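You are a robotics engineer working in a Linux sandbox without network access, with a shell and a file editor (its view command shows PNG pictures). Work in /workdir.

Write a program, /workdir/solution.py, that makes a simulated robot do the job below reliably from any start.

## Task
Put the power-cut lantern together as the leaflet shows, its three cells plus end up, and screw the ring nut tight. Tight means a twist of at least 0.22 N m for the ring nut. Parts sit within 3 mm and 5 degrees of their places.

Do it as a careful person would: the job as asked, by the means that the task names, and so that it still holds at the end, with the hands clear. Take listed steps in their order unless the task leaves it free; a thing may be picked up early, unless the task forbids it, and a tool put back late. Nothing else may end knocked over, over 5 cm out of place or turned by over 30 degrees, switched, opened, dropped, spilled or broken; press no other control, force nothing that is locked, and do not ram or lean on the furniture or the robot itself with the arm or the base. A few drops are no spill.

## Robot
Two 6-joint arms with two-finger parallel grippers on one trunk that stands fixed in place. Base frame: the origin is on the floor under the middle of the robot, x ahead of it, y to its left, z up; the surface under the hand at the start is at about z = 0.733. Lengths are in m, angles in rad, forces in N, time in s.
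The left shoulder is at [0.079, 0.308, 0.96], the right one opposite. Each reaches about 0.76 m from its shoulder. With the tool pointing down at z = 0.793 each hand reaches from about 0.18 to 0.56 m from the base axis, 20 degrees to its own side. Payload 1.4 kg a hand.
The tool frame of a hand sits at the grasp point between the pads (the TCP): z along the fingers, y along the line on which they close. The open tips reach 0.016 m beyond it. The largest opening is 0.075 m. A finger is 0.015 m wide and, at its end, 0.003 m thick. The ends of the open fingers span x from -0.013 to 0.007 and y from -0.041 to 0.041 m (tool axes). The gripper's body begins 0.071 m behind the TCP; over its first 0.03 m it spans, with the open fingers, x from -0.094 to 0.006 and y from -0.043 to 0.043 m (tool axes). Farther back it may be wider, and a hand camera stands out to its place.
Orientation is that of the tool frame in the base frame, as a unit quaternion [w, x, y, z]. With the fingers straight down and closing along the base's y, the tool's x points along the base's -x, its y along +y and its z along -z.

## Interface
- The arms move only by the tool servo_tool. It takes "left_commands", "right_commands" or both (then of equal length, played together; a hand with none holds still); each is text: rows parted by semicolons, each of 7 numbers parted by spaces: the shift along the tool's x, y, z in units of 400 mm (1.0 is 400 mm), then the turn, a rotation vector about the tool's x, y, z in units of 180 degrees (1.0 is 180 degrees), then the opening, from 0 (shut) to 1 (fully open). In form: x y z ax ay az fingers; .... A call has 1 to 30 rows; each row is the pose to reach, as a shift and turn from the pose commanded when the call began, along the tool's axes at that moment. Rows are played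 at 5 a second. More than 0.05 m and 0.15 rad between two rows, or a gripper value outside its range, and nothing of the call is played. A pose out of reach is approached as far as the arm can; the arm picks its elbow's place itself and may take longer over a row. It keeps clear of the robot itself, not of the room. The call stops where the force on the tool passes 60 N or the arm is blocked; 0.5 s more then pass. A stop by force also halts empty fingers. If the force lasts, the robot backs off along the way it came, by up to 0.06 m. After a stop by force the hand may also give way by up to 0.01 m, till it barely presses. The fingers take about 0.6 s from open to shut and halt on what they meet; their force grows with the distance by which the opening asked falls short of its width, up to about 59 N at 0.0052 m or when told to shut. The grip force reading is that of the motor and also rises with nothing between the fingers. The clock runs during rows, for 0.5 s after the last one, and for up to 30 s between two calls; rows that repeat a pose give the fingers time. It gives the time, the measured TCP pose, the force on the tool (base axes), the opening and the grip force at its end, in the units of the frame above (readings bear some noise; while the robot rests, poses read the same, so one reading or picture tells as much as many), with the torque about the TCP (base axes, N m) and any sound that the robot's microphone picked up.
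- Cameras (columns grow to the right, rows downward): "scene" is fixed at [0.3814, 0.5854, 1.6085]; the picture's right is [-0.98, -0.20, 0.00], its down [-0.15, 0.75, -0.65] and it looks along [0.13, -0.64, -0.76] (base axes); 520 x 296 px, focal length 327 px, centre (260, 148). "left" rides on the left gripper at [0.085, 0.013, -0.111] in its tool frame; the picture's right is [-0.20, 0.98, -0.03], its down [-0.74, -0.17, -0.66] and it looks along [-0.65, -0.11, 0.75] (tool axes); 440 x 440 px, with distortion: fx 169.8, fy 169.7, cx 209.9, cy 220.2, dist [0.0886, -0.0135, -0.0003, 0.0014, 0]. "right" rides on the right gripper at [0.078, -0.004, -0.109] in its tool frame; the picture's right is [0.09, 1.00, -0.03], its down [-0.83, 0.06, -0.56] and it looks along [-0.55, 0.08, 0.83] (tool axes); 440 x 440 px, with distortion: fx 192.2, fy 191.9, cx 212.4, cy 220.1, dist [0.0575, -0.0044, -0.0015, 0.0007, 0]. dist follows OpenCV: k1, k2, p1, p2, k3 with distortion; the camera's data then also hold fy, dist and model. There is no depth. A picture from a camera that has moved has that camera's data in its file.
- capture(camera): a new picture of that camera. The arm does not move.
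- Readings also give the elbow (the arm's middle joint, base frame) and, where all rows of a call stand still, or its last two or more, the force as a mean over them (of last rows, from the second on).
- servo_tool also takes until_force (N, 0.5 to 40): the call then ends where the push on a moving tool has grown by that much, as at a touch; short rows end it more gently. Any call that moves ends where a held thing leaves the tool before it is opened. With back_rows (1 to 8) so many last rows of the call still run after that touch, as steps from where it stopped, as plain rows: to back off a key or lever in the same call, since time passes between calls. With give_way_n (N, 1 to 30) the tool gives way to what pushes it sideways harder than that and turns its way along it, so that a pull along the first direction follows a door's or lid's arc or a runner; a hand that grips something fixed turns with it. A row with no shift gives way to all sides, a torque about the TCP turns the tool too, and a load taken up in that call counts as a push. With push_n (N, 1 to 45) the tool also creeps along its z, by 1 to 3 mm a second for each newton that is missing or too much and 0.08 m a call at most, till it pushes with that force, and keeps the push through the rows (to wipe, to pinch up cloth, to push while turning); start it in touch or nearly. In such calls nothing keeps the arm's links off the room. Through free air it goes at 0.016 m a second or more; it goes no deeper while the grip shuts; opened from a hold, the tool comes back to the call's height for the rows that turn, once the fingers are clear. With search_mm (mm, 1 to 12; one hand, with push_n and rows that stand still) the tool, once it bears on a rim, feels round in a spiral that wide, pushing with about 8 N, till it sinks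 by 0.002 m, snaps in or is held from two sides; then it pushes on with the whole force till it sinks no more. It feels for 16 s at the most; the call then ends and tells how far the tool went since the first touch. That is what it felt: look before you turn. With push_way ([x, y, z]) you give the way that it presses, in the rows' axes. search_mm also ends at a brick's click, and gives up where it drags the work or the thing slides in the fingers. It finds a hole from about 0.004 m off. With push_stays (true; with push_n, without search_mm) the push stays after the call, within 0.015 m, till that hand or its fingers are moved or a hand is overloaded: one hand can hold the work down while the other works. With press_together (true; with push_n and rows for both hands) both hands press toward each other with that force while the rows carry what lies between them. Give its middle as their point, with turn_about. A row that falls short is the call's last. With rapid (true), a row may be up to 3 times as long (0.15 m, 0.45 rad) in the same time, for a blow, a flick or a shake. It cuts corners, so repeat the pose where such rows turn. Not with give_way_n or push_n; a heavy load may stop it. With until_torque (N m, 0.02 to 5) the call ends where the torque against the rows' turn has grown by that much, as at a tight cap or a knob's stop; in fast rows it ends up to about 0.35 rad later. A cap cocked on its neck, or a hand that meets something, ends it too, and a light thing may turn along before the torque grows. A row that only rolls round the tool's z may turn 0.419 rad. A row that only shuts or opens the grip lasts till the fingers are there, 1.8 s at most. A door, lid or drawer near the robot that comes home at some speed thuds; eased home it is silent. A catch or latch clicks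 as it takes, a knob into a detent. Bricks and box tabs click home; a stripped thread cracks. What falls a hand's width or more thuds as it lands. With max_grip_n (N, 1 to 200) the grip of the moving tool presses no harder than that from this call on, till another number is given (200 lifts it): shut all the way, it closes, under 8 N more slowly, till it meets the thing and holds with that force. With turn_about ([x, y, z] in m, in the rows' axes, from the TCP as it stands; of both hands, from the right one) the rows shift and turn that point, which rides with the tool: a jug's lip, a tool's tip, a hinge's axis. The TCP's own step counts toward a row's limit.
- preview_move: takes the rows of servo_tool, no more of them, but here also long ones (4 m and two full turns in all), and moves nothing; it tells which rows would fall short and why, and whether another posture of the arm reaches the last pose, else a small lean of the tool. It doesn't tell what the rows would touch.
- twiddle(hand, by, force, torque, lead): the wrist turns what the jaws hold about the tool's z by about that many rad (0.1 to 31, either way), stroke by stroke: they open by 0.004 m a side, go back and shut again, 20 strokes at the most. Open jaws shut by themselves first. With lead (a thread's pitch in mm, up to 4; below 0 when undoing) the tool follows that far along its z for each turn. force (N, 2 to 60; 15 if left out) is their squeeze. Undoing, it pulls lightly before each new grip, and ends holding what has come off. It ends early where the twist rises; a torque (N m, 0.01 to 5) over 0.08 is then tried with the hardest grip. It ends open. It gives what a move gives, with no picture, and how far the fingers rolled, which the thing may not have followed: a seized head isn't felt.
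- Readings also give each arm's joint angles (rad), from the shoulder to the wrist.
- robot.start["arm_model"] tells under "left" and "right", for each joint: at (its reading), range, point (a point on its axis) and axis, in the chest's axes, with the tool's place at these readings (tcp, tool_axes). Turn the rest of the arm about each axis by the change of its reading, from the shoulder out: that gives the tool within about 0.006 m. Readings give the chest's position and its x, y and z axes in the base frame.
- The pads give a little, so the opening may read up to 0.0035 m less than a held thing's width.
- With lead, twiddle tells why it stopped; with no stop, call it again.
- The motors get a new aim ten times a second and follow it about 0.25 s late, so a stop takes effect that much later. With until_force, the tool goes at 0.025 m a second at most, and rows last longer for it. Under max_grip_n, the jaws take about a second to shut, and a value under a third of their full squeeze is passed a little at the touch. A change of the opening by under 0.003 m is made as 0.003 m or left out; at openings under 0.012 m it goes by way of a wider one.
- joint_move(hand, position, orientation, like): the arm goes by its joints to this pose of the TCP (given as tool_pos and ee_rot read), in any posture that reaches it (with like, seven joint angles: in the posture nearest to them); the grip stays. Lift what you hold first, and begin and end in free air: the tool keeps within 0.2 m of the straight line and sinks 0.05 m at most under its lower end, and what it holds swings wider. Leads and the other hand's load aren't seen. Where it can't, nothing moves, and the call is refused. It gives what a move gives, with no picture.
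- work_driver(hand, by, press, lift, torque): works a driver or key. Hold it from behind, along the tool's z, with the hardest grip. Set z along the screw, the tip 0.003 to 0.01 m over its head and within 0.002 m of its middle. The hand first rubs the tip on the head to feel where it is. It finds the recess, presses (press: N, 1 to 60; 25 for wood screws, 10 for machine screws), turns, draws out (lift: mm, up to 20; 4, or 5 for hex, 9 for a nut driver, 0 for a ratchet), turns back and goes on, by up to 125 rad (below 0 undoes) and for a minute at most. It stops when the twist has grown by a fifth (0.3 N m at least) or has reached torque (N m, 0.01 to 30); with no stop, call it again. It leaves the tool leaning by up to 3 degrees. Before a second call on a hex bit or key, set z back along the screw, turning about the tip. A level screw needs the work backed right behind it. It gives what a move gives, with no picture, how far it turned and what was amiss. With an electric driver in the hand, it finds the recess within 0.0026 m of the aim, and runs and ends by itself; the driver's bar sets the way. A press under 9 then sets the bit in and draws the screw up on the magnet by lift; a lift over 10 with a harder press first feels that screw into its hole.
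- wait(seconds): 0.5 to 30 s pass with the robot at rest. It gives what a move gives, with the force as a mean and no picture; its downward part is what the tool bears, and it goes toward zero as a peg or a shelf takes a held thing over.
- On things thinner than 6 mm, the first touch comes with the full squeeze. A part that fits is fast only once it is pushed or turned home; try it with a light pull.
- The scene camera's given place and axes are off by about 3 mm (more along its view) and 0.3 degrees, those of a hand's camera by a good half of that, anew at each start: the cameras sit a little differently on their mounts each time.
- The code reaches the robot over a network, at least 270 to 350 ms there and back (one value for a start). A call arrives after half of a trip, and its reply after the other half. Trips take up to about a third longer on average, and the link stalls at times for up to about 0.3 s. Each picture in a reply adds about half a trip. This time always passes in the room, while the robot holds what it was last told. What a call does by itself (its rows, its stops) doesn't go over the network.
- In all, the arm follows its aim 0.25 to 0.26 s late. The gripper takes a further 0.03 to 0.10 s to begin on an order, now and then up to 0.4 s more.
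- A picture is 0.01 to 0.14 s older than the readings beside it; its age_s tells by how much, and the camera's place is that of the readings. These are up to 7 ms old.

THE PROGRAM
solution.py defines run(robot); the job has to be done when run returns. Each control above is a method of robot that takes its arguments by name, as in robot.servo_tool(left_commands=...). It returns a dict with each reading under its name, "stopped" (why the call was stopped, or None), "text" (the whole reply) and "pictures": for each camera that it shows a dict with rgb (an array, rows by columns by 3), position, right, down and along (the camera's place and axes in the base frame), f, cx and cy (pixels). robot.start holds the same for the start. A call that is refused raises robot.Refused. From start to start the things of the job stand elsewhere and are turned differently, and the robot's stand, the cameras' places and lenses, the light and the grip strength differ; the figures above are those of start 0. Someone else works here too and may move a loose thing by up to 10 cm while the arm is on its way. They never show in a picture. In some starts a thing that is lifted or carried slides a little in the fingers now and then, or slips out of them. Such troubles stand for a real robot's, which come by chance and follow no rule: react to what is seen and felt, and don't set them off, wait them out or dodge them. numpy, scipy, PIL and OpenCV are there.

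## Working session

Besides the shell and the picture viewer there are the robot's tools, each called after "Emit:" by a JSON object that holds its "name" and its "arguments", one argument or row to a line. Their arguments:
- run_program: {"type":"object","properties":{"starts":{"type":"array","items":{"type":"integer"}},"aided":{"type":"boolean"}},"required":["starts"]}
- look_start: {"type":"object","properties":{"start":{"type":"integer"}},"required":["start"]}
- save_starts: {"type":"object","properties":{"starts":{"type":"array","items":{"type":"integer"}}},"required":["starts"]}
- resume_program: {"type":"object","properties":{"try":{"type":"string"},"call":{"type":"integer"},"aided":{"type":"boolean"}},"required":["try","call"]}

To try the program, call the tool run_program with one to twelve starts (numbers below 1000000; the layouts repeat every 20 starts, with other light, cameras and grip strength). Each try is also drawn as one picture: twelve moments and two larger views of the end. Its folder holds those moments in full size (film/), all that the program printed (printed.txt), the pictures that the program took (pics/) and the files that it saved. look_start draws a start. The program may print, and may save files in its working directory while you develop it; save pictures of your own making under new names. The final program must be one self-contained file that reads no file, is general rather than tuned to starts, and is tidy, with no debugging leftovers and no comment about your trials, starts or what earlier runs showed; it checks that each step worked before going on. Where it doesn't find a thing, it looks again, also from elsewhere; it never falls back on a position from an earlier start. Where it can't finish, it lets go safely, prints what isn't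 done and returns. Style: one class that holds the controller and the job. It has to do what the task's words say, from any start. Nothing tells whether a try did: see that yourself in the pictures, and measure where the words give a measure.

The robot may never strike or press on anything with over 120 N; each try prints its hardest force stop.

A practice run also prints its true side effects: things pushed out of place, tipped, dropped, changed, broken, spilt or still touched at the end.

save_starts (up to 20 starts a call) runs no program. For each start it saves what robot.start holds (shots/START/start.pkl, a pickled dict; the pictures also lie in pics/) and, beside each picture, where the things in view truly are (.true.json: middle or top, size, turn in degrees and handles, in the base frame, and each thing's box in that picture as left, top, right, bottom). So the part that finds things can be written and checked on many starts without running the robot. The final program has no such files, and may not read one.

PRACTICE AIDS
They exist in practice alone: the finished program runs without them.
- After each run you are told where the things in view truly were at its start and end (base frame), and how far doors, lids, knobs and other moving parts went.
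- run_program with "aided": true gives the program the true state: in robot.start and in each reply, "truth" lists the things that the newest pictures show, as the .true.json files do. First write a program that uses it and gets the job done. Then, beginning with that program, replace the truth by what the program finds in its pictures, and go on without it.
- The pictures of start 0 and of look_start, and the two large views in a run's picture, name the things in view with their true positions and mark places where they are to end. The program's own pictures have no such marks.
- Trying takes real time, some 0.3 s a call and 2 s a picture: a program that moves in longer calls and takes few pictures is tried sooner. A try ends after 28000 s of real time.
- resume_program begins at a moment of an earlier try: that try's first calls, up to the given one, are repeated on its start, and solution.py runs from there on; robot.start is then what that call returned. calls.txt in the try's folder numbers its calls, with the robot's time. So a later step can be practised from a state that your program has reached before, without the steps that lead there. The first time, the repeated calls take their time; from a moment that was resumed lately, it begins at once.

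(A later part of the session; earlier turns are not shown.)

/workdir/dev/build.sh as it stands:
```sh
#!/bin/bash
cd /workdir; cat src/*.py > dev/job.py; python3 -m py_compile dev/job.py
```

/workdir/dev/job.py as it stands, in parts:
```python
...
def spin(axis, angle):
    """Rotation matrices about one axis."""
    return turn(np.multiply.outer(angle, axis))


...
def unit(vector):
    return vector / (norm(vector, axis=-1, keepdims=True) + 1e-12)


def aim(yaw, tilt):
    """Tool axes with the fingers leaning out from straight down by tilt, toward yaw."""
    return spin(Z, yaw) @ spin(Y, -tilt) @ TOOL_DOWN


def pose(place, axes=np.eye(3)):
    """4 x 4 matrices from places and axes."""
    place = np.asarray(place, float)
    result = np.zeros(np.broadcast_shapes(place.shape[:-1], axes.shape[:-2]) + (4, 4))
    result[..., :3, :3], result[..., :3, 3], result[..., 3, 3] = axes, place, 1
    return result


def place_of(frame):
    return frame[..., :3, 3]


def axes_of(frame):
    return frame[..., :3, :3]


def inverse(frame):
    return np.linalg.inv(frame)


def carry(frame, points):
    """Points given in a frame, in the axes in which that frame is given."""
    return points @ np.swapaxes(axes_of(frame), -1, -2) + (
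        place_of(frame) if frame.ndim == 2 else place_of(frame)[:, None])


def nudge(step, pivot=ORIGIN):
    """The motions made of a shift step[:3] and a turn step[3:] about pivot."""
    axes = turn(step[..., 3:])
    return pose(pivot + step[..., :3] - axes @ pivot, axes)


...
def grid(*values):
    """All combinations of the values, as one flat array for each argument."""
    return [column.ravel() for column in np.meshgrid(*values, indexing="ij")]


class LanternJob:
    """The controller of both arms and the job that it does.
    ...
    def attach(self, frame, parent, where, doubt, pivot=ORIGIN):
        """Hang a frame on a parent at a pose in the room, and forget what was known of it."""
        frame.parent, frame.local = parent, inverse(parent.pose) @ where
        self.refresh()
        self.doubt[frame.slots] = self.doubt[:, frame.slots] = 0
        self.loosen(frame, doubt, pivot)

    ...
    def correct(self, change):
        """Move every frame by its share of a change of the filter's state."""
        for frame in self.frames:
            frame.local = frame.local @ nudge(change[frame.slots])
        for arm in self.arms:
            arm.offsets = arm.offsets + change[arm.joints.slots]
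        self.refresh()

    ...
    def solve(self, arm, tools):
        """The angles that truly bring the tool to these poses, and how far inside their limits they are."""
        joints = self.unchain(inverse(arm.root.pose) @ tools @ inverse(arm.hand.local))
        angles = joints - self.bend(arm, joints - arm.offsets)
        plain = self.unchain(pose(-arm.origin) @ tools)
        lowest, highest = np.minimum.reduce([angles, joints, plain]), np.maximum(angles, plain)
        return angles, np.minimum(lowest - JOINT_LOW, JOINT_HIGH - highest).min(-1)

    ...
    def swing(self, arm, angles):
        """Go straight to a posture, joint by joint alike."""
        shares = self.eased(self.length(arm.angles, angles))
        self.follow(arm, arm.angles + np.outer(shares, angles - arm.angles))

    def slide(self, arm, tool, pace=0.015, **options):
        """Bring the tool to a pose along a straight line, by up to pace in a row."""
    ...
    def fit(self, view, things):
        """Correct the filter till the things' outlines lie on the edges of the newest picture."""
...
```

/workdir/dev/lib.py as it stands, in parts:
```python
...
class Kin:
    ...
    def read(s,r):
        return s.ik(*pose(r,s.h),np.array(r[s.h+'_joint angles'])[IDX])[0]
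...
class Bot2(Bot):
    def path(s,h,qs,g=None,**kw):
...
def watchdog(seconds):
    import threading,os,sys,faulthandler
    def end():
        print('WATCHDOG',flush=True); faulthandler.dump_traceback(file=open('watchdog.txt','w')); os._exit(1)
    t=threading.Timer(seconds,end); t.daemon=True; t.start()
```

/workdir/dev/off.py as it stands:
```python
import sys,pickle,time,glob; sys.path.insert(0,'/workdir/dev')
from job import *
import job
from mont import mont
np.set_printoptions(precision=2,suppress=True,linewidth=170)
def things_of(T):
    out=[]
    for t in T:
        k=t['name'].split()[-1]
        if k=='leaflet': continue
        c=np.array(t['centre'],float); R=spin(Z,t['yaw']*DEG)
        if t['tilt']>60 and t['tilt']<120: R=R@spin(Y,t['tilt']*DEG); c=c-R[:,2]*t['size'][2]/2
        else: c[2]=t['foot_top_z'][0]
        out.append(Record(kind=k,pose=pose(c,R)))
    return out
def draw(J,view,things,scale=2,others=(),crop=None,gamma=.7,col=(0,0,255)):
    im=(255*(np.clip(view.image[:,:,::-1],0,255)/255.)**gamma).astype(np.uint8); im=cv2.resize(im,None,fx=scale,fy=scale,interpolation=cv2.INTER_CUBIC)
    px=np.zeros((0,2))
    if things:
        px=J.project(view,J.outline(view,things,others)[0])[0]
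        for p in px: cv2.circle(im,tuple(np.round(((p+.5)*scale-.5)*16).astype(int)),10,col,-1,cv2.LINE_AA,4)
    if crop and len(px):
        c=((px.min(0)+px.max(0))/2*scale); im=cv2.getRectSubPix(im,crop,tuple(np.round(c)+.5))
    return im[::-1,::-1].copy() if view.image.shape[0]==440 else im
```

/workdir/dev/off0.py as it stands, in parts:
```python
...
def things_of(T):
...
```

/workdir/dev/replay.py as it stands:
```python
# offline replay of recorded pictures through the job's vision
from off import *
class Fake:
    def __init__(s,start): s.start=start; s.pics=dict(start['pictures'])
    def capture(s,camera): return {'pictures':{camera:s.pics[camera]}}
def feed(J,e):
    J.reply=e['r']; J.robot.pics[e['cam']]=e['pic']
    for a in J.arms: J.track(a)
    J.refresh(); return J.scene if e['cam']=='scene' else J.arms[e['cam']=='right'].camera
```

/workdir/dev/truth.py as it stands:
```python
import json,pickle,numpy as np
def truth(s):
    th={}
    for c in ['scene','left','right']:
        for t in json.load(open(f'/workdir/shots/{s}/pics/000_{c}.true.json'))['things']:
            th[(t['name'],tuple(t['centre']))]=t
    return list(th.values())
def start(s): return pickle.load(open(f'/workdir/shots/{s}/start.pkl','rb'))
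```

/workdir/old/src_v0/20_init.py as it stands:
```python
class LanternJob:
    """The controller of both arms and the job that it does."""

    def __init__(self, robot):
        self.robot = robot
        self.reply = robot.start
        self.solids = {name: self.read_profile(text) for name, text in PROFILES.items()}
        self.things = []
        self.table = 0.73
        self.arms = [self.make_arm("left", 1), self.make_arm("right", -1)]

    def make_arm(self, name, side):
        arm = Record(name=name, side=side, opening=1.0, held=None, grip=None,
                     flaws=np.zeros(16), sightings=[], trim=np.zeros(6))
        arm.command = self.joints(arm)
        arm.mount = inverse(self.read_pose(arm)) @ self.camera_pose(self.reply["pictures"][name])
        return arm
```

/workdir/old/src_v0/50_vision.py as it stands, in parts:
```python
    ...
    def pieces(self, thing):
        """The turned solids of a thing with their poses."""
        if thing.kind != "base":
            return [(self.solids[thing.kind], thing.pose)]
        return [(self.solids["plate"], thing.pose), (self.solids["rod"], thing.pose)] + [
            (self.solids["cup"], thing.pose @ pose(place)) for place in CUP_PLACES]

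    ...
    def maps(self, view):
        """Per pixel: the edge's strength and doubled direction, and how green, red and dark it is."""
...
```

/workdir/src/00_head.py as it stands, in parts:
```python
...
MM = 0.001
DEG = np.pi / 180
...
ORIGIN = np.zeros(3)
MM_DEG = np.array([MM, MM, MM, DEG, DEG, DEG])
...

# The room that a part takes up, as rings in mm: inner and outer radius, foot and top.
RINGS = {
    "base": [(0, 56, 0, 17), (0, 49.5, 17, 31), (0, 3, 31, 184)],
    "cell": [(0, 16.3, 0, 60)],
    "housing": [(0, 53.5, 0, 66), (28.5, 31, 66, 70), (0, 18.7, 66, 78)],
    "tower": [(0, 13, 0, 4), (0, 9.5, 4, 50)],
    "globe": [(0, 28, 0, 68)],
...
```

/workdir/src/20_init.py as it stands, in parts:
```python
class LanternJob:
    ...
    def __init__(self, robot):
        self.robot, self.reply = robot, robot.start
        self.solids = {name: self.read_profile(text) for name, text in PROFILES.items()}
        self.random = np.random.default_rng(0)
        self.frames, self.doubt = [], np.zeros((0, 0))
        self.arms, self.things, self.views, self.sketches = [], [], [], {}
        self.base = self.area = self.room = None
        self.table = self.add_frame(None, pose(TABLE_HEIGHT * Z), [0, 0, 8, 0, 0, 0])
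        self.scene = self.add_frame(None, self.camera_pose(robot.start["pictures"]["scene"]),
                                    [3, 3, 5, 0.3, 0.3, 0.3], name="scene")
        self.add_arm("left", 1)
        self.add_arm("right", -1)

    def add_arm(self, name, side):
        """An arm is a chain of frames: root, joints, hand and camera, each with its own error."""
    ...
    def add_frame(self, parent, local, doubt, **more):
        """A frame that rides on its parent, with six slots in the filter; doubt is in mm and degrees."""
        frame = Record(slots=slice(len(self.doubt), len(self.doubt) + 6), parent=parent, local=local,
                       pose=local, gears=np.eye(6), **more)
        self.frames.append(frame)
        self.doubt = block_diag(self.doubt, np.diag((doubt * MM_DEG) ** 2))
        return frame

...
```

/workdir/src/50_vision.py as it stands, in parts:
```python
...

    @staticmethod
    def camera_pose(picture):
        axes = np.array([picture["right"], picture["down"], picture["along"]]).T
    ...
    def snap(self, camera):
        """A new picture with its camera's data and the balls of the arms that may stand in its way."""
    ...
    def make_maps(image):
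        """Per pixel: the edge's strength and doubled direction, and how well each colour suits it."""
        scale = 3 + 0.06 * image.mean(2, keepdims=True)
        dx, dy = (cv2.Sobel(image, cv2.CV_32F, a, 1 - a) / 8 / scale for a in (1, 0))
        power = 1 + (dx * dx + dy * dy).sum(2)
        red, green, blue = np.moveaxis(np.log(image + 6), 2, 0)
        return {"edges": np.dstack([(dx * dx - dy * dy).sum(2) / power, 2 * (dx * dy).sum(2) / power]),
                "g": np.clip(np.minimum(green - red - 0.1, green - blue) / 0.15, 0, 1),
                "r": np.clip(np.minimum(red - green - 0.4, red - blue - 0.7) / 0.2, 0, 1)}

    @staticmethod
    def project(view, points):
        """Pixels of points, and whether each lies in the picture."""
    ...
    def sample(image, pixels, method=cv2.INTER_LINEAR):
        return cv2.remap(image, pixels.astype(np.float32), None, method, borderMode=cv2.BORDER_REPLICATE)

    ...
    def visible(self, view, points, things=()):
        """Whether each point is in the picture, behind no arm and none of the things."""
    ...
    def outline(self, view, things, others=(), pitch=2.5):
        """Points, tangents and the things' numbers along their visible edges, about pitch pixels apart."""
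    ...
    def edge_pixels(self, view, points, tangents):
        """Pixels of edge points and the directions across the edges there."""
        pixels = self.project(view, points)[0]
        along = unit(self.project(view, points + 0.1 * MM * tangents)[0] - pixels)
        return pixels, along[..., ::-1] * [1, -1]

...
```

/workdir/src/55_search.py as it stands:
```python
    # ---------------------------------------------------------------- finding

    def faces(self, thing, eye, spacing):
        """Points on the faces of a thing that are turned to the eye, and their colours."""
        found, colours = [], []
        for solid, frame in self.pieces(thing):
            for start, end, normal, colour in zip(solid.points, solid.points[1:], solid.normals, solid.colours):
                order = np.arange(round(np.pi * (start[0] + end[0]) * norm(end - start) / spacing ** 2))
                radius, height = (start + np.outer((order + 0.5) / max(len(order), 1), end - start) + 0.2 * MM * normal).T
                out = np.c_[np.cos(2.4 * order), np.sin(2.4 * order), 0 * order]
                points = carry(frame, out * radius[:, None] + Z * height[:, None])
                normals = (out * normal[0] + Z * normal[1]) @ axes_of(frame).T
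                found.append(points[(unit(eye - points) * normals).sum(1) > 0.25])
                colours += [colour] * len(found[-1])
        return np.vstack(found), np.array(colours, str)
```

```bash
cd /workdir; python3 - <<'EOF'
s=open('src/00_head.py').read()
s=s.replace('''
# The room that''','''# What each colour looks like, and by how much it varies: log brightness, red/green and green/blue.
TINTS = {
    "g": (4.1, -0.45, 0.3, 0.6, 0.22, 0.25),
    "k": (3.5, -0.05, 0.05, 0.75, 0.3, 0.2),
    "m": (4.7, 0.0, 0.0, 0.8, 0.2, 0.25),
    "r": (4.0, 0.72, 0.42, 0.5, 0.33, 0.45),
    "y": (4.4, 0.2, 0.8, 0.5, 0.17, 0.5),
    "w": (4.8, 0.07, 0.1, 0.5, 0.13, 0.18),
    "c": (4.6, 0.05, 0.1, 0.6, 0.2, 0.25),
}

# The room that''')
s=s.rstrip()+'''
# The parts in the leaflet's order, in mm: height of the middle, radius on which it lies on its side,
# width of the grip, heights below which the fingers must not reach, and its foot's height in the lantern.
PARTS = {
    "base": Record(middle=20, side=None, width=6, grips=(100, 140), seat=0),
    "cell": Record(middle=30, side=16.3, width=32.5, grips=(34, 42), seat=16),
    "housing": Record(middle=35, side=53.5, width=37, grips=(66,), seat=16),
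    "tower": Record(middle=25, side=11.5, width=19, grips=(30,), seat=94),
    "globe": Record(middle=34, side=28, width=55.5, grips=(40,), seat=82),
    "hood": Record(middle=12, side=None, width=36, grips=(15,), seat=144),
    "nut": Record(middle=8, side=14.1, width=28, grips=(0,), seat=171),
}

# Where the left hand waits and looks about (the right one opposite): x, y, z, yaw and tilt in degrees.
LOOKOUTS = [(0.30, 0.36, 1.03, -25, 20), (0.42, 0.20, 1.0, -10, 25), (0.46, 0.34, 1.0, -65, 30),
            (0.33, 0.22, 1.0, 20, 10)]


'''
open('src/00_head.py','w').write(s)
s=open('src/50_vision.py').read()
a=s.index('        red, green, blue'); b=s.index('    @staticmethod\n    def project')
s=s[:a]+'''        red, green, blue = np.moveaxis(np.log(image + 6), 2, 0)
        return Record(edges=np.dstack([(dx * dx - dy * dy).sum(2) / power, 2 * (dx * dy).sum(2) / power]),
                      tints=np.dstack([(red + green + blue) / 3, red - green, green - blue]))

'''+s[b:]
s=s.replace("and how well each colour suits it","and the colour as in TINTS")
open('src/50_vision.py','w').write(s)
s=open('src/20_init.py').read()
s=s.replace('''        self.base = self.area = self.room = None
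''','''        self.area = self.room = None
''').replace('''        self.add_arm("left", 1)''','''        self.parts = [self.add_frame(self.table, np.eye(4), 0, kind=kind)
                      for kind in PARTS for _ in range(3 if kind == "cell" else 1)]
        self.base = self.parts[0]
        self.add_arm("left", 1)''')
open('src/20_init.py','w').write(s)
EOF
cat >> src/55_search.py <<'EOF'
    def sketch(self, view, things, others):
        """The edges and coloured spots that things show in a view."""
        points, tangents, _ = self.outline(view, things, others, 3)
        faces = [self.faces(thing, place_of(view.pose), RINGS[thing.kind][0][1] * MM / 4) for thing in things]
        spots, colours = np.vstack([face[0] for face in faces]), np.concatenate([face[1] for face in faces])
        seen = self.visible(view, spots, [*things, *others])
        return Record(points=points, tangents=tangents, spots=spots[seen],
                      tints=np.array([TINTS[colour] for colour in colours[seen]]))

    def stock_sketch(self, kind, slant, distance):
        """The sketch of a lone part in its own axes, as seen from its x side, slant away from its top."""
        if (kind, slant, distance) not in self.sketches:
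            axes = spin(Y, slant + np.pi)
            eye = pose(PARTS[kind].middle * MM * Z - distance * axes[:, 2], axes)
            focus = 3.2 * distance / np.sqrt(RINGS[kind][0][1]) / MM
            view = Record(pose=eye, image=np.zeros((9999, 9999, 0)), screens=np.zeros((0, 4)),
                          lens=np.zeros(5), focus=np.full(2, focus), centre=np.full(2, 5000))
            self.sketches[kind, slant, distance] = self.sketch(view, [Record(kind=kind, pose=np.eye(4))], ())
        return self.sketches[kind, slant, distance]

    def likeness(self, view, sketch, motions):
        """From 0 to 1: how well the sketch suits the picture after each of the motions."""
        if len(sketch.points) == 0 or len(sketch.spots) == 0:
            return np.zeros(len(motions))
        pixels, across = self.edge_pixels(view, carry(motions, sketch.points),
                                          sketch.tangents @ np.swapaxes(axes_of(motions), 1, 2))
        found, u, v = self.sample(view.maps.edges, pixels), across[..., 0], across[..., 1]
        edges = (found[..., 0] * (u * u - v * v) + found[..., 1] * 2 * u * v).mean(1)
        found = self.sample(view.maps.tints, self.project(view, carry(motions, sketch.spots))[0])
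        misses = (((found - sketch.tints[:, :3]) / sketch.tints[:, 3:]) ** 2).sum(2)
        return (0.15 + edges) * (1 / (1 + misses ** 3 / 4)).mean(1)

    def glance(self, view, kind, poses):
        """The likeness of a part at each of many poses, by stock sketches that ignore its spin."""
        eyes = (inverse(poses) @ view.pose)[:, :3, 3] - PARTS[kind].middle * MM * Z
        poses = poses @ pose(ORIGIN, spin(Z, np.arctan2(eyes[:, 1], eyes[:, 0])))
        bins, owners = np.unique(np.round(np.c_[np.arccos(unit(eyes)[:, 2]) / 0.15,
                                                np.log(norm(eyes, axis=1)) / 0.5]), axis=0, return_inverse=True)
        scores = np.zeros(len(poses))
        for number, (slant, distance) in enumerate(bins):
            sketch = self.stock_sketch(kind, 0.15 * slant, np.exp(0.5 * distance))
            members = np.flatnonzero(owners.ravel() == number)
            for some in np.array_split(members, len(members) // 1000 + 1):
                scores[some] = self.likeness(view, sketch, poses[some])
        return scores

    def resting(self, kind, places, yaws, lying):
        """Poses of a part that stands, or lies with its top toward yaws, with its middle over places."""
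        part = PARTS[kind]
        height = self.table.pose[2, 3] + (part.side if lying else part.middle) * MM
        axes = spin(Z, yaws) @ spin(Y, np.pi / 2 * lying)
        return pose(places * [1, 1, 0] + height * Z, axes) @ pose(-part.middle * MM * Z)

    @staticmethod
    def middle(thing):
        return place_of(thing.pose @ pose(PARTS[thing.kind].middle * MM * Z))

    def proposals(self, view, kind, lying, others):
        """The few poses on the table at which a part suits one picture best."""
        eye = place_of(view.pose)
        drop = eye[2] - self.middle(Record(kind=kind, pose=self.resting(kind, ORIGIN, 0, lying)))[2]
        step = 1.8 / view.focus[0]
        bearing, slant = grid(np.arange(0, 2 * np.pi, step), np.arange(step, 1.3, step))
        places = eye + drop * np.c_[np.tan(slant) * np.cos(bearing), np.tan(slant) * np.sin(bearing), -1 + 0 * slant]
        places = places[(np.abs(places[:, :2] - [0.53, 0]) < [0.36, 0.62]).all(1)]
        places = places[self.visible(view, places, others) & (self.footroom(kind, places, others) > -4 * MM)]
        if len(places) == 0:
            return []
        tints = np.array([TINTS[colour] for solid, _ in self.pieces(Record(kind=kind, pose=np.eye(4)))
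                          for colour in solid.colours if colour != "m"])
        found = self.sample(view.maps.tints, self.project(view, places[:32000, None])[0])
        places = places[:32000][(((found - tints[:, :3]) / tints[:, 3:]) ** 2).sum(2).min(1) < 3]
        which, yaws = grid(np.arange(len(places)), np.arange(0, 360, 20) * DEG if lying else [0])
        if len(which) == 0:
            return []
        poses = self.resting(kind, places[which], yaws, lying)
        scores, best = self.glance(view, kind, poses), []
        for _ in range(4):
            best.append(poses[scores.argmax()])
            scores[norm(places[which] - places[which[scores.argmax()]], axis=1) < 0.02] = -1
        return best

    def footroom(self, kind, places, others):
        """The gap between a part whose middle is at each of the places and the nearest other thing."""
        gaps = [norm((places - self.middle(thing))[..., :2], axis=-1) - RINGS[thing.kind][0][1] * MM
                for thing in others if thing.parent is self.table]
        return np.min(gaps + [np.ones(places.shape[:-1])], 0) - RINGS[kind][0][1] * MM

    def polish(self, views, kind, where, others):
        """The pose near where that suits all views best, and the likeness in each with its weight."""
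        trial = Record(kind=kind, pose=where)
        for scale in (1, 1, 0.5, 0.25):
            steps = self.random.normal(size=(200, 6)) * scale * MM_DEG * [2, 2, 0, 0, 0, 12]
            spins = self.random.normal(size=(200, 1)) * scale ** 2 * 0.6 * np.r_[ORIGIN, Z] * (kind in ("base", "nut"))
            if where[2, 2] > 0.5:
                steps[:, 5] = 0
            steps[0] = spins[0] = 0
            sketches = [self.sketch(view, [trial], others) for view in views]
EOF
```

```text
(no output)
```

```bash
cd /workdir; python3 - <<'EOF'
s=open('src/55_search.py').read()
a=s.index('    def proposals'); s=s[:a]+'''    def footroom(self, kind, places, others):
        """The gap between a part whose middle is at each of the places and the nearest other thing."""
        gaps = [norm((places - self.middle(thing))[..., :2], axis=-1) - RINGS[thing.kind][0][1] * MM
                for thing in others if thing.parent is self.table]
        return np.min(gaps + [np.ones(places.shape[:-1])], 0) - RINGS[kind][0][1] * MM

    def likely_places(self, view, kind, height, others):
        """Free places over the table, some pixels apart, where a picture shows one of a part's colours."""
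        eye, step = place_of(view.pose), 1.8 / view.focus[0]
        bearing, slant = grid(np.arange(0, 2 * np.pi, step), np.tan(np.arange(step, 1.3, step)))
        places = eye + (eye[2] - height) * (np.c_[slant * np.cos(bearing), slant * np.sin(bearing), 0 * slant] - Z)
        places = places[(np.abs(places[:, :2] - [0.53, 0]) < [0.36, 0.62]).all(1)]
        places = places[self.project(view, places)[1]]
        colours = {colour for solid, _ in self.pieces(Record(kind=kind, pose=np.eye(4))) for colour in solid.colours}
        suits = sum(norm((view.maps.tints - TINTS[colour][:3]) / TINTS[colour][3:], axis=2) < 1.5
                    for colour in colours - {"m"})
        column, row = np.round(self.project(view, places)[0]).astype(int).T
        places = places[cv2.blur(suits.astype(np.float32), (7, 7))[row, column] > 0.3]
        return places[self.visible(view, places, others) & (self.footroom(kind, places, others) > -4 * MM)]

    def proposals(self, view, kind, lying, others):
        """The few poses on the table at which a part suits one picture best."""
        height = self.middle(Record(kind=kind, pose=self.resting(kind, ORIGIN, 0, lying)))[2]
        places = self.likely_places(view, kind, height, others)
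        if len(places) == 0:
            return []
        which, yaws = grid(np.arange(len(places)), np.arange(0, 360, 20) * DEG if lying else [0])
        poses = self.resting(kind, places[which], yaws, lying)
        scores, best = self.glance(view, kind, poses), []
        for _ in range(4):
            best.append(poses[scores.argmax()])
            scores[norm(places[which] - places[which[scores.argmax()]], axis=1) < 0.02] = -1
        return best

    def judge(self, views, thing, others, motions=np.eye(4)[None]):
        """A thing's likeness after each of the motions, as a mean over the views that show it."""
        total, weights = 0, 1
        for view in views:
            sketch = self.sketch(view, [thing], others)
            weight = np.sqrt(len(sketch.points))
            total, weights = total + weight * self.likeness(view, sketch, motions), weights + weight
        return total / weights

    def polish(self, views, kind, where, others):
        """The pose on the table near where at which a part suits the views best, with its likeness."""
        trial = Record(kind=kind, pose=where)
        middle, lying = PARTS[kind].middle * MM * Z, where[2, 2] < 0.5
        turns = {"base": grid([0], np.arange(0, 120, 12)), "nut": grid([0, 180 * lying], [0, 45, 90, 135])}
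        for scale in (1, 0.5, 0.25):
            steps = self.random.normal(size=(150, 6)) * scale * MM_DEG * [3, 3, 0, 0, 0, 14 * lying]
            motions = nudge(steps, self.middle(trial))
            scores = self.judge(views, trial, others, motions)
            trial.pose, trial.likeness = motions[scores.argmax()] @ trial.pose, scores.max()
            if scale == 1 and kind in turns:
                trial = max((Record(kind=kind, pose=trial.pose @ nudge(np.r_[ORIGIN, X * flip * DEG], middle)
                                    @ pose(ORIGIN, spin(Z, angle * DEG))) for flip, angle in zip(*turns[kind])),
                            key=lambda turned: self.judge(views, turned, others)[0])
        return trial

    def search(self, views, part, lying):
        """The best pose on the table for a part in these views, with its likeness."""
        others = [thing for thing in self.things if thing is not part]
        poses = np.array([where for view in views for where in self.proposals(view, part.kind, lying, others)])
        if len(poses) == 0:
            return Record(likeness=0)
        middles = place_of(poses @ pose(PARTS[part.kind].middle * MM * Z))
        shown = np.array([self.visible(view, middles, others) for view in views])
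        scores = (shown * [self.glance(view, part.kind, poses) for view in views]).sum(0) / (shown.sum(0) + 0.5)
        trials = []
        for _ in range(2):
            trials.append(self.polish(views, part.kind, poses[scores.argmax()], others))
            scores[norm(middles - middles[scores.argmax()], axis=1) < 0.02] = -1
        return max(trials, key=lambda trial: trial.likeness)

    def catch(self, view):
        """Bring a camera whose pose is in much doubt near enough to the truth for edges to be fitted."""
        sketch = self.sketch(view, self.things, ())
        if len(sketch.points) < 30:
            return
        slopes = self.slopes(self.table, ORIGIN) - self.slopes(view.camera, ORIGIN)
        variances, ways = np.linalg.eigh(slopes @ self.doubt @ slopes.T)
        ways = (ways * np.sqrt(np.abs(variances))).T
        pixels = self.project(view, carry(nudge(np.vstack([0 * ways[0], 0.01 * ways])), sketch.points))[0]
        mixes, sizes, _ = np.linalg.svd((pixels[1:] - pixels[0]).reshape(6, -1) * 100, full_matrices=False)
        sizes /= np.sqrt(len(sketch.points))
        if sizes[0] < 4:
            return
        shares = np.transpose(grid(*(np.linspace(-3.3, 3.3, int(3 * size) | 1) * (size > 0.7) for size in sizes[:3])))
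        shares = shares[norm(shares, axis=1) < 3.6]
        steps = shares @ (mixes.T @ ways)[:3]
        scores = self.likeness(view, sketch, nudge(steps)) - 0.002 * (shares ** 2).sum(1)
        self.correct(self.doubt @ slopes.T @ np.linalg.solve(slopes @ self.doubt @ slopes.T, steps[scores.argmax()]))
        view.pose = view.camera.pose

'''
open('src/55_search.py','w').write(s)
EOF
dev/build.sh; cd dev; cat > t5.py <<'EOF'
from replay import *
from truth import *
for s in range(int(sys.argv[1]),40,2):
    J=LanternJob(Fake(start(s))); v=J.snap(J.scene); T=things_of(truth(s)); line='%2d'%s; t0=time.time()
    for p in sorted(J.parts,key=lambda p:-RINGS[p.kind][0][1]+10*(p.kind=='base')):
        if p.kind in('globe','tower','nut'): continue
        r=J.search([v],p,False); e=min([norm((J.middle(t)-J.middle(r))[:2]) for t in T if t.kind==p.kind]) if r.likeness else 9
        line+=' %s %.2f %3d%s'%(p.kind[:3],r.likeness,e*1000,'*' if e>.025 else ' ')
        if r.likeness>.3: J.attach(p,J.table,r.pose,[8,8,0,0,0,10]); J.things.append(p); J.fit(v,J.things)
    print(line,'dz %.1f t %.1f'%((J.table.pose[2,3]-min(t.pose[2,3] for t in T))*1000,time.time()-t0))
EOF
export OMP_NUM_THREADS=1; (timeout 500 python3 t5.py 0 > /tmp/o0 2>&1 & timeout 500 python3 t5.py 1 > /tmp/o1 2>&1; wait); sort -n /tmp/o0 /tmp/o1
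```

```text
 0 hou 0.61   2  bas 0.42   1  hoo 0.56   1  cel 0.48   1  cel 0.47   1  cel 0.40   0  dz 0.1 t 1.6
 1 hou 0.58   9  bas 0.39   8  hoo 0.53  12  cel 0.64   6  cel 0.59   7  cel 0.57   6  dz 0.3 t 1.9
 2 hou 0.47  11  bas 0.33  12  hoo 0.26 198* cel 0.58   9  cel 0.11 175* cel 0.11 175* dz -1.0 t 1.8
 3 hou 0.46  18  bas 0.49   8  hoo 0.53   6  cel 0.54   7  cel 0.53   9  cel 0.35   7  dz -0.8 t 2.2
 4 hou 0.62   8  bas 0.46  11  hoo 0.46   8  cel 0.53   9  cel 0.53   9  cel 0.06  29* dz 2.5 t 1.9
 5 hou 0.49   3  bas 0.17   5  hoo 0.47   3  cel 0.60   4  cel 0.58   4  cel 0.56   3  dz 4.4 t 2.4
 6 hou 0.60   7  bas 0.53   1  hoo 0.48   1  cel 0.64   1  cel 0.63   0  cel 0.58   1  dz -0.1 t 1.9
 7 hou 0.53   4  bas 0.43   7  hoo 0.53   8  cel 0.65   7  cel 0.62   7  cel 0.53   7  dz -2.6 t 2.0
 8 hou 0.71   9  bas 0.31   8  hoo 0.50   8  cel 0.60   5  cel 0.54   5  cel 0.36   5  dz 3.0 t 2.1
 9 hou 0.58  16  bas 0.47  13  hoo 0.56  11  cel 0.71   9  cel 0.61  13  cel 0.61  13  dz 0.0 t 2.0
10 hou 0.49  16  bas 0.45   4  hoo 0.49   4  cel 0.57   4  cel 0.54   4  cel 0.53   3  dz -3.2 t 2.3
11 hou 0.40  10  bas 0.48   7  hoo 0.39   5  cel 0.51   5  cel 0.49   5  cel 0.44   5  dz -8.5 t 1.7
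12 hou 0.52   8  bas 0.36   6  hoo 0.51   5  cel 0.60   3  cel 0.58   3  cel 0.54   3  dz 0.3 t 1.7
13 hou 0.52   0  bas 0.39   1  hoo 0.57   2  cel 0.68   1  cel 0.55   1  cel 0.54   1  dz -0.2 t 2.7
14 hou 0.38   7  bas 0.42   1  hoo 0.43   0  cel 0.66   1  cel 0.64   1  cel 0.09 481* dz 1.2 t 1.6
15 hou 0.53  10  bas 0.31   5  hoo 0.45   2  cel 0.60   2  cel 0.61   3  cel 0.60   1  dz 4.9 t 2.0
16 hou 0.50   9  bas 0.46   5  hoo 0.47   6  cel 0.61   6  cel 0.41   4  cel 0.14  24  dz 2.2 t 2.2
17 hou 0.46  13  bas 0.47   7  hoo 0.51   6  cel 0.47   7  cel 0.46   8  cel 0.38   8  dz -4.0 t 1.7
18 hou 0.59   5  bas 0.52   3  hoo 0.52   3  cel 0.61   2  cel 0.59   3  cel 0.09 158* dz -3.5 t 1.8
19 hou 0.47  13  bas 0.45   6  hoo 0.59   5  cel 0.65   6  cel 0.64   7  cel 0.61   5  dz -3.6 t 2.3
20 hou 0.51   5  bas 0.36   3  hoo 0.51   4  cel 0.64   3  cel 0.57   3  cel 0.50   2  dz -3.0 t 2.9
21 hou 0.47  10  bas 0.37   8  hoo 0.53   5  cel 0.62   8  cel 0.53   5  cel 0.53   8  dz -6.4 t 2.9
22 hou 0.62  11  bas 0.27  11  hoo 0.35  11  cel 0.69   9  cel 0.35  10  cel 0.30 209* dz 6.3 t 6.8
23 hou 0.42  11  bas 0.41   4  hoo 0.52   3  cel 0.56   3  cel 0.56   4  cel 0.49   3  dz 4.8 t 2.4
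24 hou 0.51   3  bas 0.35   3  hoo 0.52   6  cel 0.47   3  cel 0.11 123* cel 0.11 119* dz 3.0 t 1.6
25 hou 0.48   3  bas 0.41   1  hoo 0.45   0  cel 0.47   2  cel 0.43   1  cel 0.39  11  dz 3.5 t 1.6
26 hou 0.46   6  bas 0.31   5  hoo 0.56   4  cel 0.64   3  cel 0.63   5  cel 0.15 164* dz -1.3 t 2.5
27 hou 0.43   2  bas 0.38   2  hoo 0.50   3  cel 0.46   2  cel 0.15 109* cel 0.15 109* dz -2.2 t 2.7
28 hou 0.45  14  bas 0.48   4  hoo 0.58   5  cel 0.54   5  cel 0.49   5  cel 0.46   5  dz -1.7 t 1.9
29 hou 0.50   6  bas 0.38   7  hoo 0.50   5  cel 0.69   4  cel 0.65   3  cel 0.56   3  dz -4.1 t 3.5
30 hou 0.59   4  bas 0.45   2  hoo 0.48   0  cel 0.63   1  cel 0.48   1  cel 0.26  13  dz 3.9 t 3.4
31 hou 0.11 467* bas 0.33  11  hoo 0.51  11  cel 0.64  14  cel 0.59  11  cel 0.58  12  dz -3.8 t 2.5
32 hou 0.58  14  bas 0.40   7  hoo 0.20 304* cel 0.63   4  cel 0.53   4  cel 0.51   3  dz 1.7 t 1.7
33 hou 0.53   3  bas 0.46   2  hoo 0.52   1  cel 0.53   2  cel 0.51   1  cel 0.44   0  dz 1.0 t 1.8
34 hou 0.58   9  bas 0.10 208* hoo 0.22 300* cel 0.73   4  cel 0.72   3  cel 0.21  20  dz -0.8 t 1.4
35 hou 0.41  21  bas 0.25  18  hoo 0.46  14  cel 0.69  13  cel 0.63  12  cel 0.13 452* dz 2.9 t 2.5
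36 hou 0.47  16  bas 0.10 680* hoo 0.21 223* cel 0.46   8  cel 0.46   8  cel 0.41   4  dz -3.6 t 1.2
37 hou 0.55   7  bas 0.42   5  hoo 0.55   4  cel 0.67   4  cel 0.61   4  cel 0.12 233* dz -3.6 t 3.2
38 hou 0.60  12  bas 0.30  12  hoo 0.54  13  cel 0.54  11  cel 0.53   8  cel 0.53   8  dz 0.0 t 1.6
39 hou 0.41   6  bas 0.33   1  hoo 0.60   1  cel 0.70   1  cel 0.65   2  cel 0.61   1  dz -1.1 t 2.8
```

```bash
cd /workdir; cat > src/58_look.py <<'EOF'
    # ---------------------------------------------------------------- looking

    def look(self, camera):
        """Take a picture and learn from all that it shows."""
        view = self.snap(camera)
        if self.things:
            self.catch(view)
            self.fit(view, self.things)
        self.views.append(view)
        return view

    def stand(self, part, where):
        """Note that a part rests on the table at about this pose."""
        self.attach(part, self.table, where, [5, 5, 0, 0, 0, 8], PARTS[part.kind].middle * MM * Z)
        self.things = [thing for thing in self.things if thing is not part] + [part]

    def discover(self, views, kinds, least):
        """Search the views for the parts of these kinds that are not yet found."""
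        for kind in kinds:
            for part in self.missing():
                if part.kind == kind:
                    found = max((self.search(views, part, lying) for lying in {False, kind == "nut"}),
                                key=lambda trial: trial.likeness)
                    if found.likeness < least:
                        break
                    self.stand(part, found.pose)

    def missing(self):
        return [part for part in self.parts if not any(part is thing for thing in self.things)]

    def lookout(self, arm, number):
        x, y, z, yaw, tilt = LOOKOUTS[number]
        return self.solve(arm, pose([x, arm.side * y, z], aim(arm.side * yaw * DEG, tilt * DEG)))[0]

    def survey(self):
        """Find all parts, and learn the arms' errors on the way."""
        for arm in self.arms:
            self.swing(arm, self.lookout(arm, 0))
        view = self.look(self.scene)
        for kind in ("housing", "base", "hood", "cell"):
            self.discover([view], [kind], 0.35)
        self.fit(view, self.things)
        for number in range(len(LOOKOUTS)):
            for arm in self.arms:
                if number:
                    self.swing(arm, self.lookout(arm, number))
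                self.look(arm.camera)
            if number >= 2:
                self.discover(self.views, ("housing", "base", "hood", "cell", "nut", "tower", "globe"), 0.25)

EOF
dev/build.sh; cat > dev/rec.py <<'EOF'
# dev helpers for runs: recording proxy, truth comparison
from off import *
from lib import watchdog
import traceback
class Rec:
    def __init__(s,robot): s.robot=robot; s.start=robot.start; s.Refused=robot.Refused; s.log=[]; s.truth=robot.start.get('truth')
    def __getattr__(s,n):
        def f(**k):
            r=getattr(s.robot,n)(**k); s.log.append((n,k,r))
            if n=='capture' and r.get('truth'): s.truth=r['truth']
            extra=[l for l in r['text'].split('\n') if not l.startswith(('clock','left_','right_','chest','left joints','right joints','truth')) and l.strip()]
            if extra and n!='capture': print('  #%d'%len(s.log),' / '.join(extra)[:260])
            return r
        return f
    def save(s,**more): pickle.dump(dict(start=s.start,log=s.log,**more),open('data.pkl','wb'))
def errors(J,T):
    T=things_of(T); o=[]
    for p in J.things:
        c=[(J.middle(p)-J.middle(t))/MM for t in T if t.kind==p.kind]
        if c: o.append('%s %.0f %.0f %.0f'%(p.kind[:3],*min(c,key=norm)))
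    return ' | '.join(o)+' missing '+str([p.kind for p in J.missing()])
EOF
cat > solution.py <<'EOF'
import sys; sys.path.insert(0,'/workdir/dev')
from rec import *
def run(robot):
    watchdog(1200); R=Rec(robot); J=LanternJob(R); fine=[]
    try:
        J.survey(); print(errors(J,R.start['truth']))
        if int(abs(R.start['left_tool_pos'][0])*1e4)%3==0:
            a=J.arms[0]; J.swing(J.arms[1],J.lookout(J.arms[1],0)); J.swing(a,J.solve(a,pose([.44,.05,.975],aim(-.5,.6)))[0]); J.look(a.camera); T0=a.hand.pose
            for i in range(14):
                goal=pose(J.random.normal(size=3)*[.002,.002,.004])@T0; o=[]
                for k in range(3):
                    J.slide(a,goal,pace=.004); o.append((place_of(a.hand.pose)-place_of(goal))/MM); fine.append((J.solve(a,goal)[0],a.angles,a.motors,a.command,a.way))
                b=a.hand.pose; J.look(a.camera); print(*np.round(o,1),'seen',np.round((place_of(a.hand.pose)-place_of(b))/MM,1))
    except Exception: traceback.print_exc(file=sys.stdout)
    R.save(fine=fine)
EOF
cd dev; python3 - <<'EOF'
from replay import *
from truth import *
print([s for s in range(20) if int(abs(start(s)['left_tool_pos'][0])*1e4)%3==0])
J=LanternJob(Fake(start(0)))
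for n in range(4): print(J.lookout(J.arms[0],n))
EOF
```

```text
[1, 2, 3, 6, 7, 12, 14, 19]
[ 0.29 -0.2   1.79  1.27 -0.23  0.69]
[-0.28  0.15  1.6   0.95  0.04 -0.09]
[ 0.21  0.43  1.22  1.35 -0.51  1.31]
[-0.26  0.04  1.69  1.26  0.1  -0.6 ]
```

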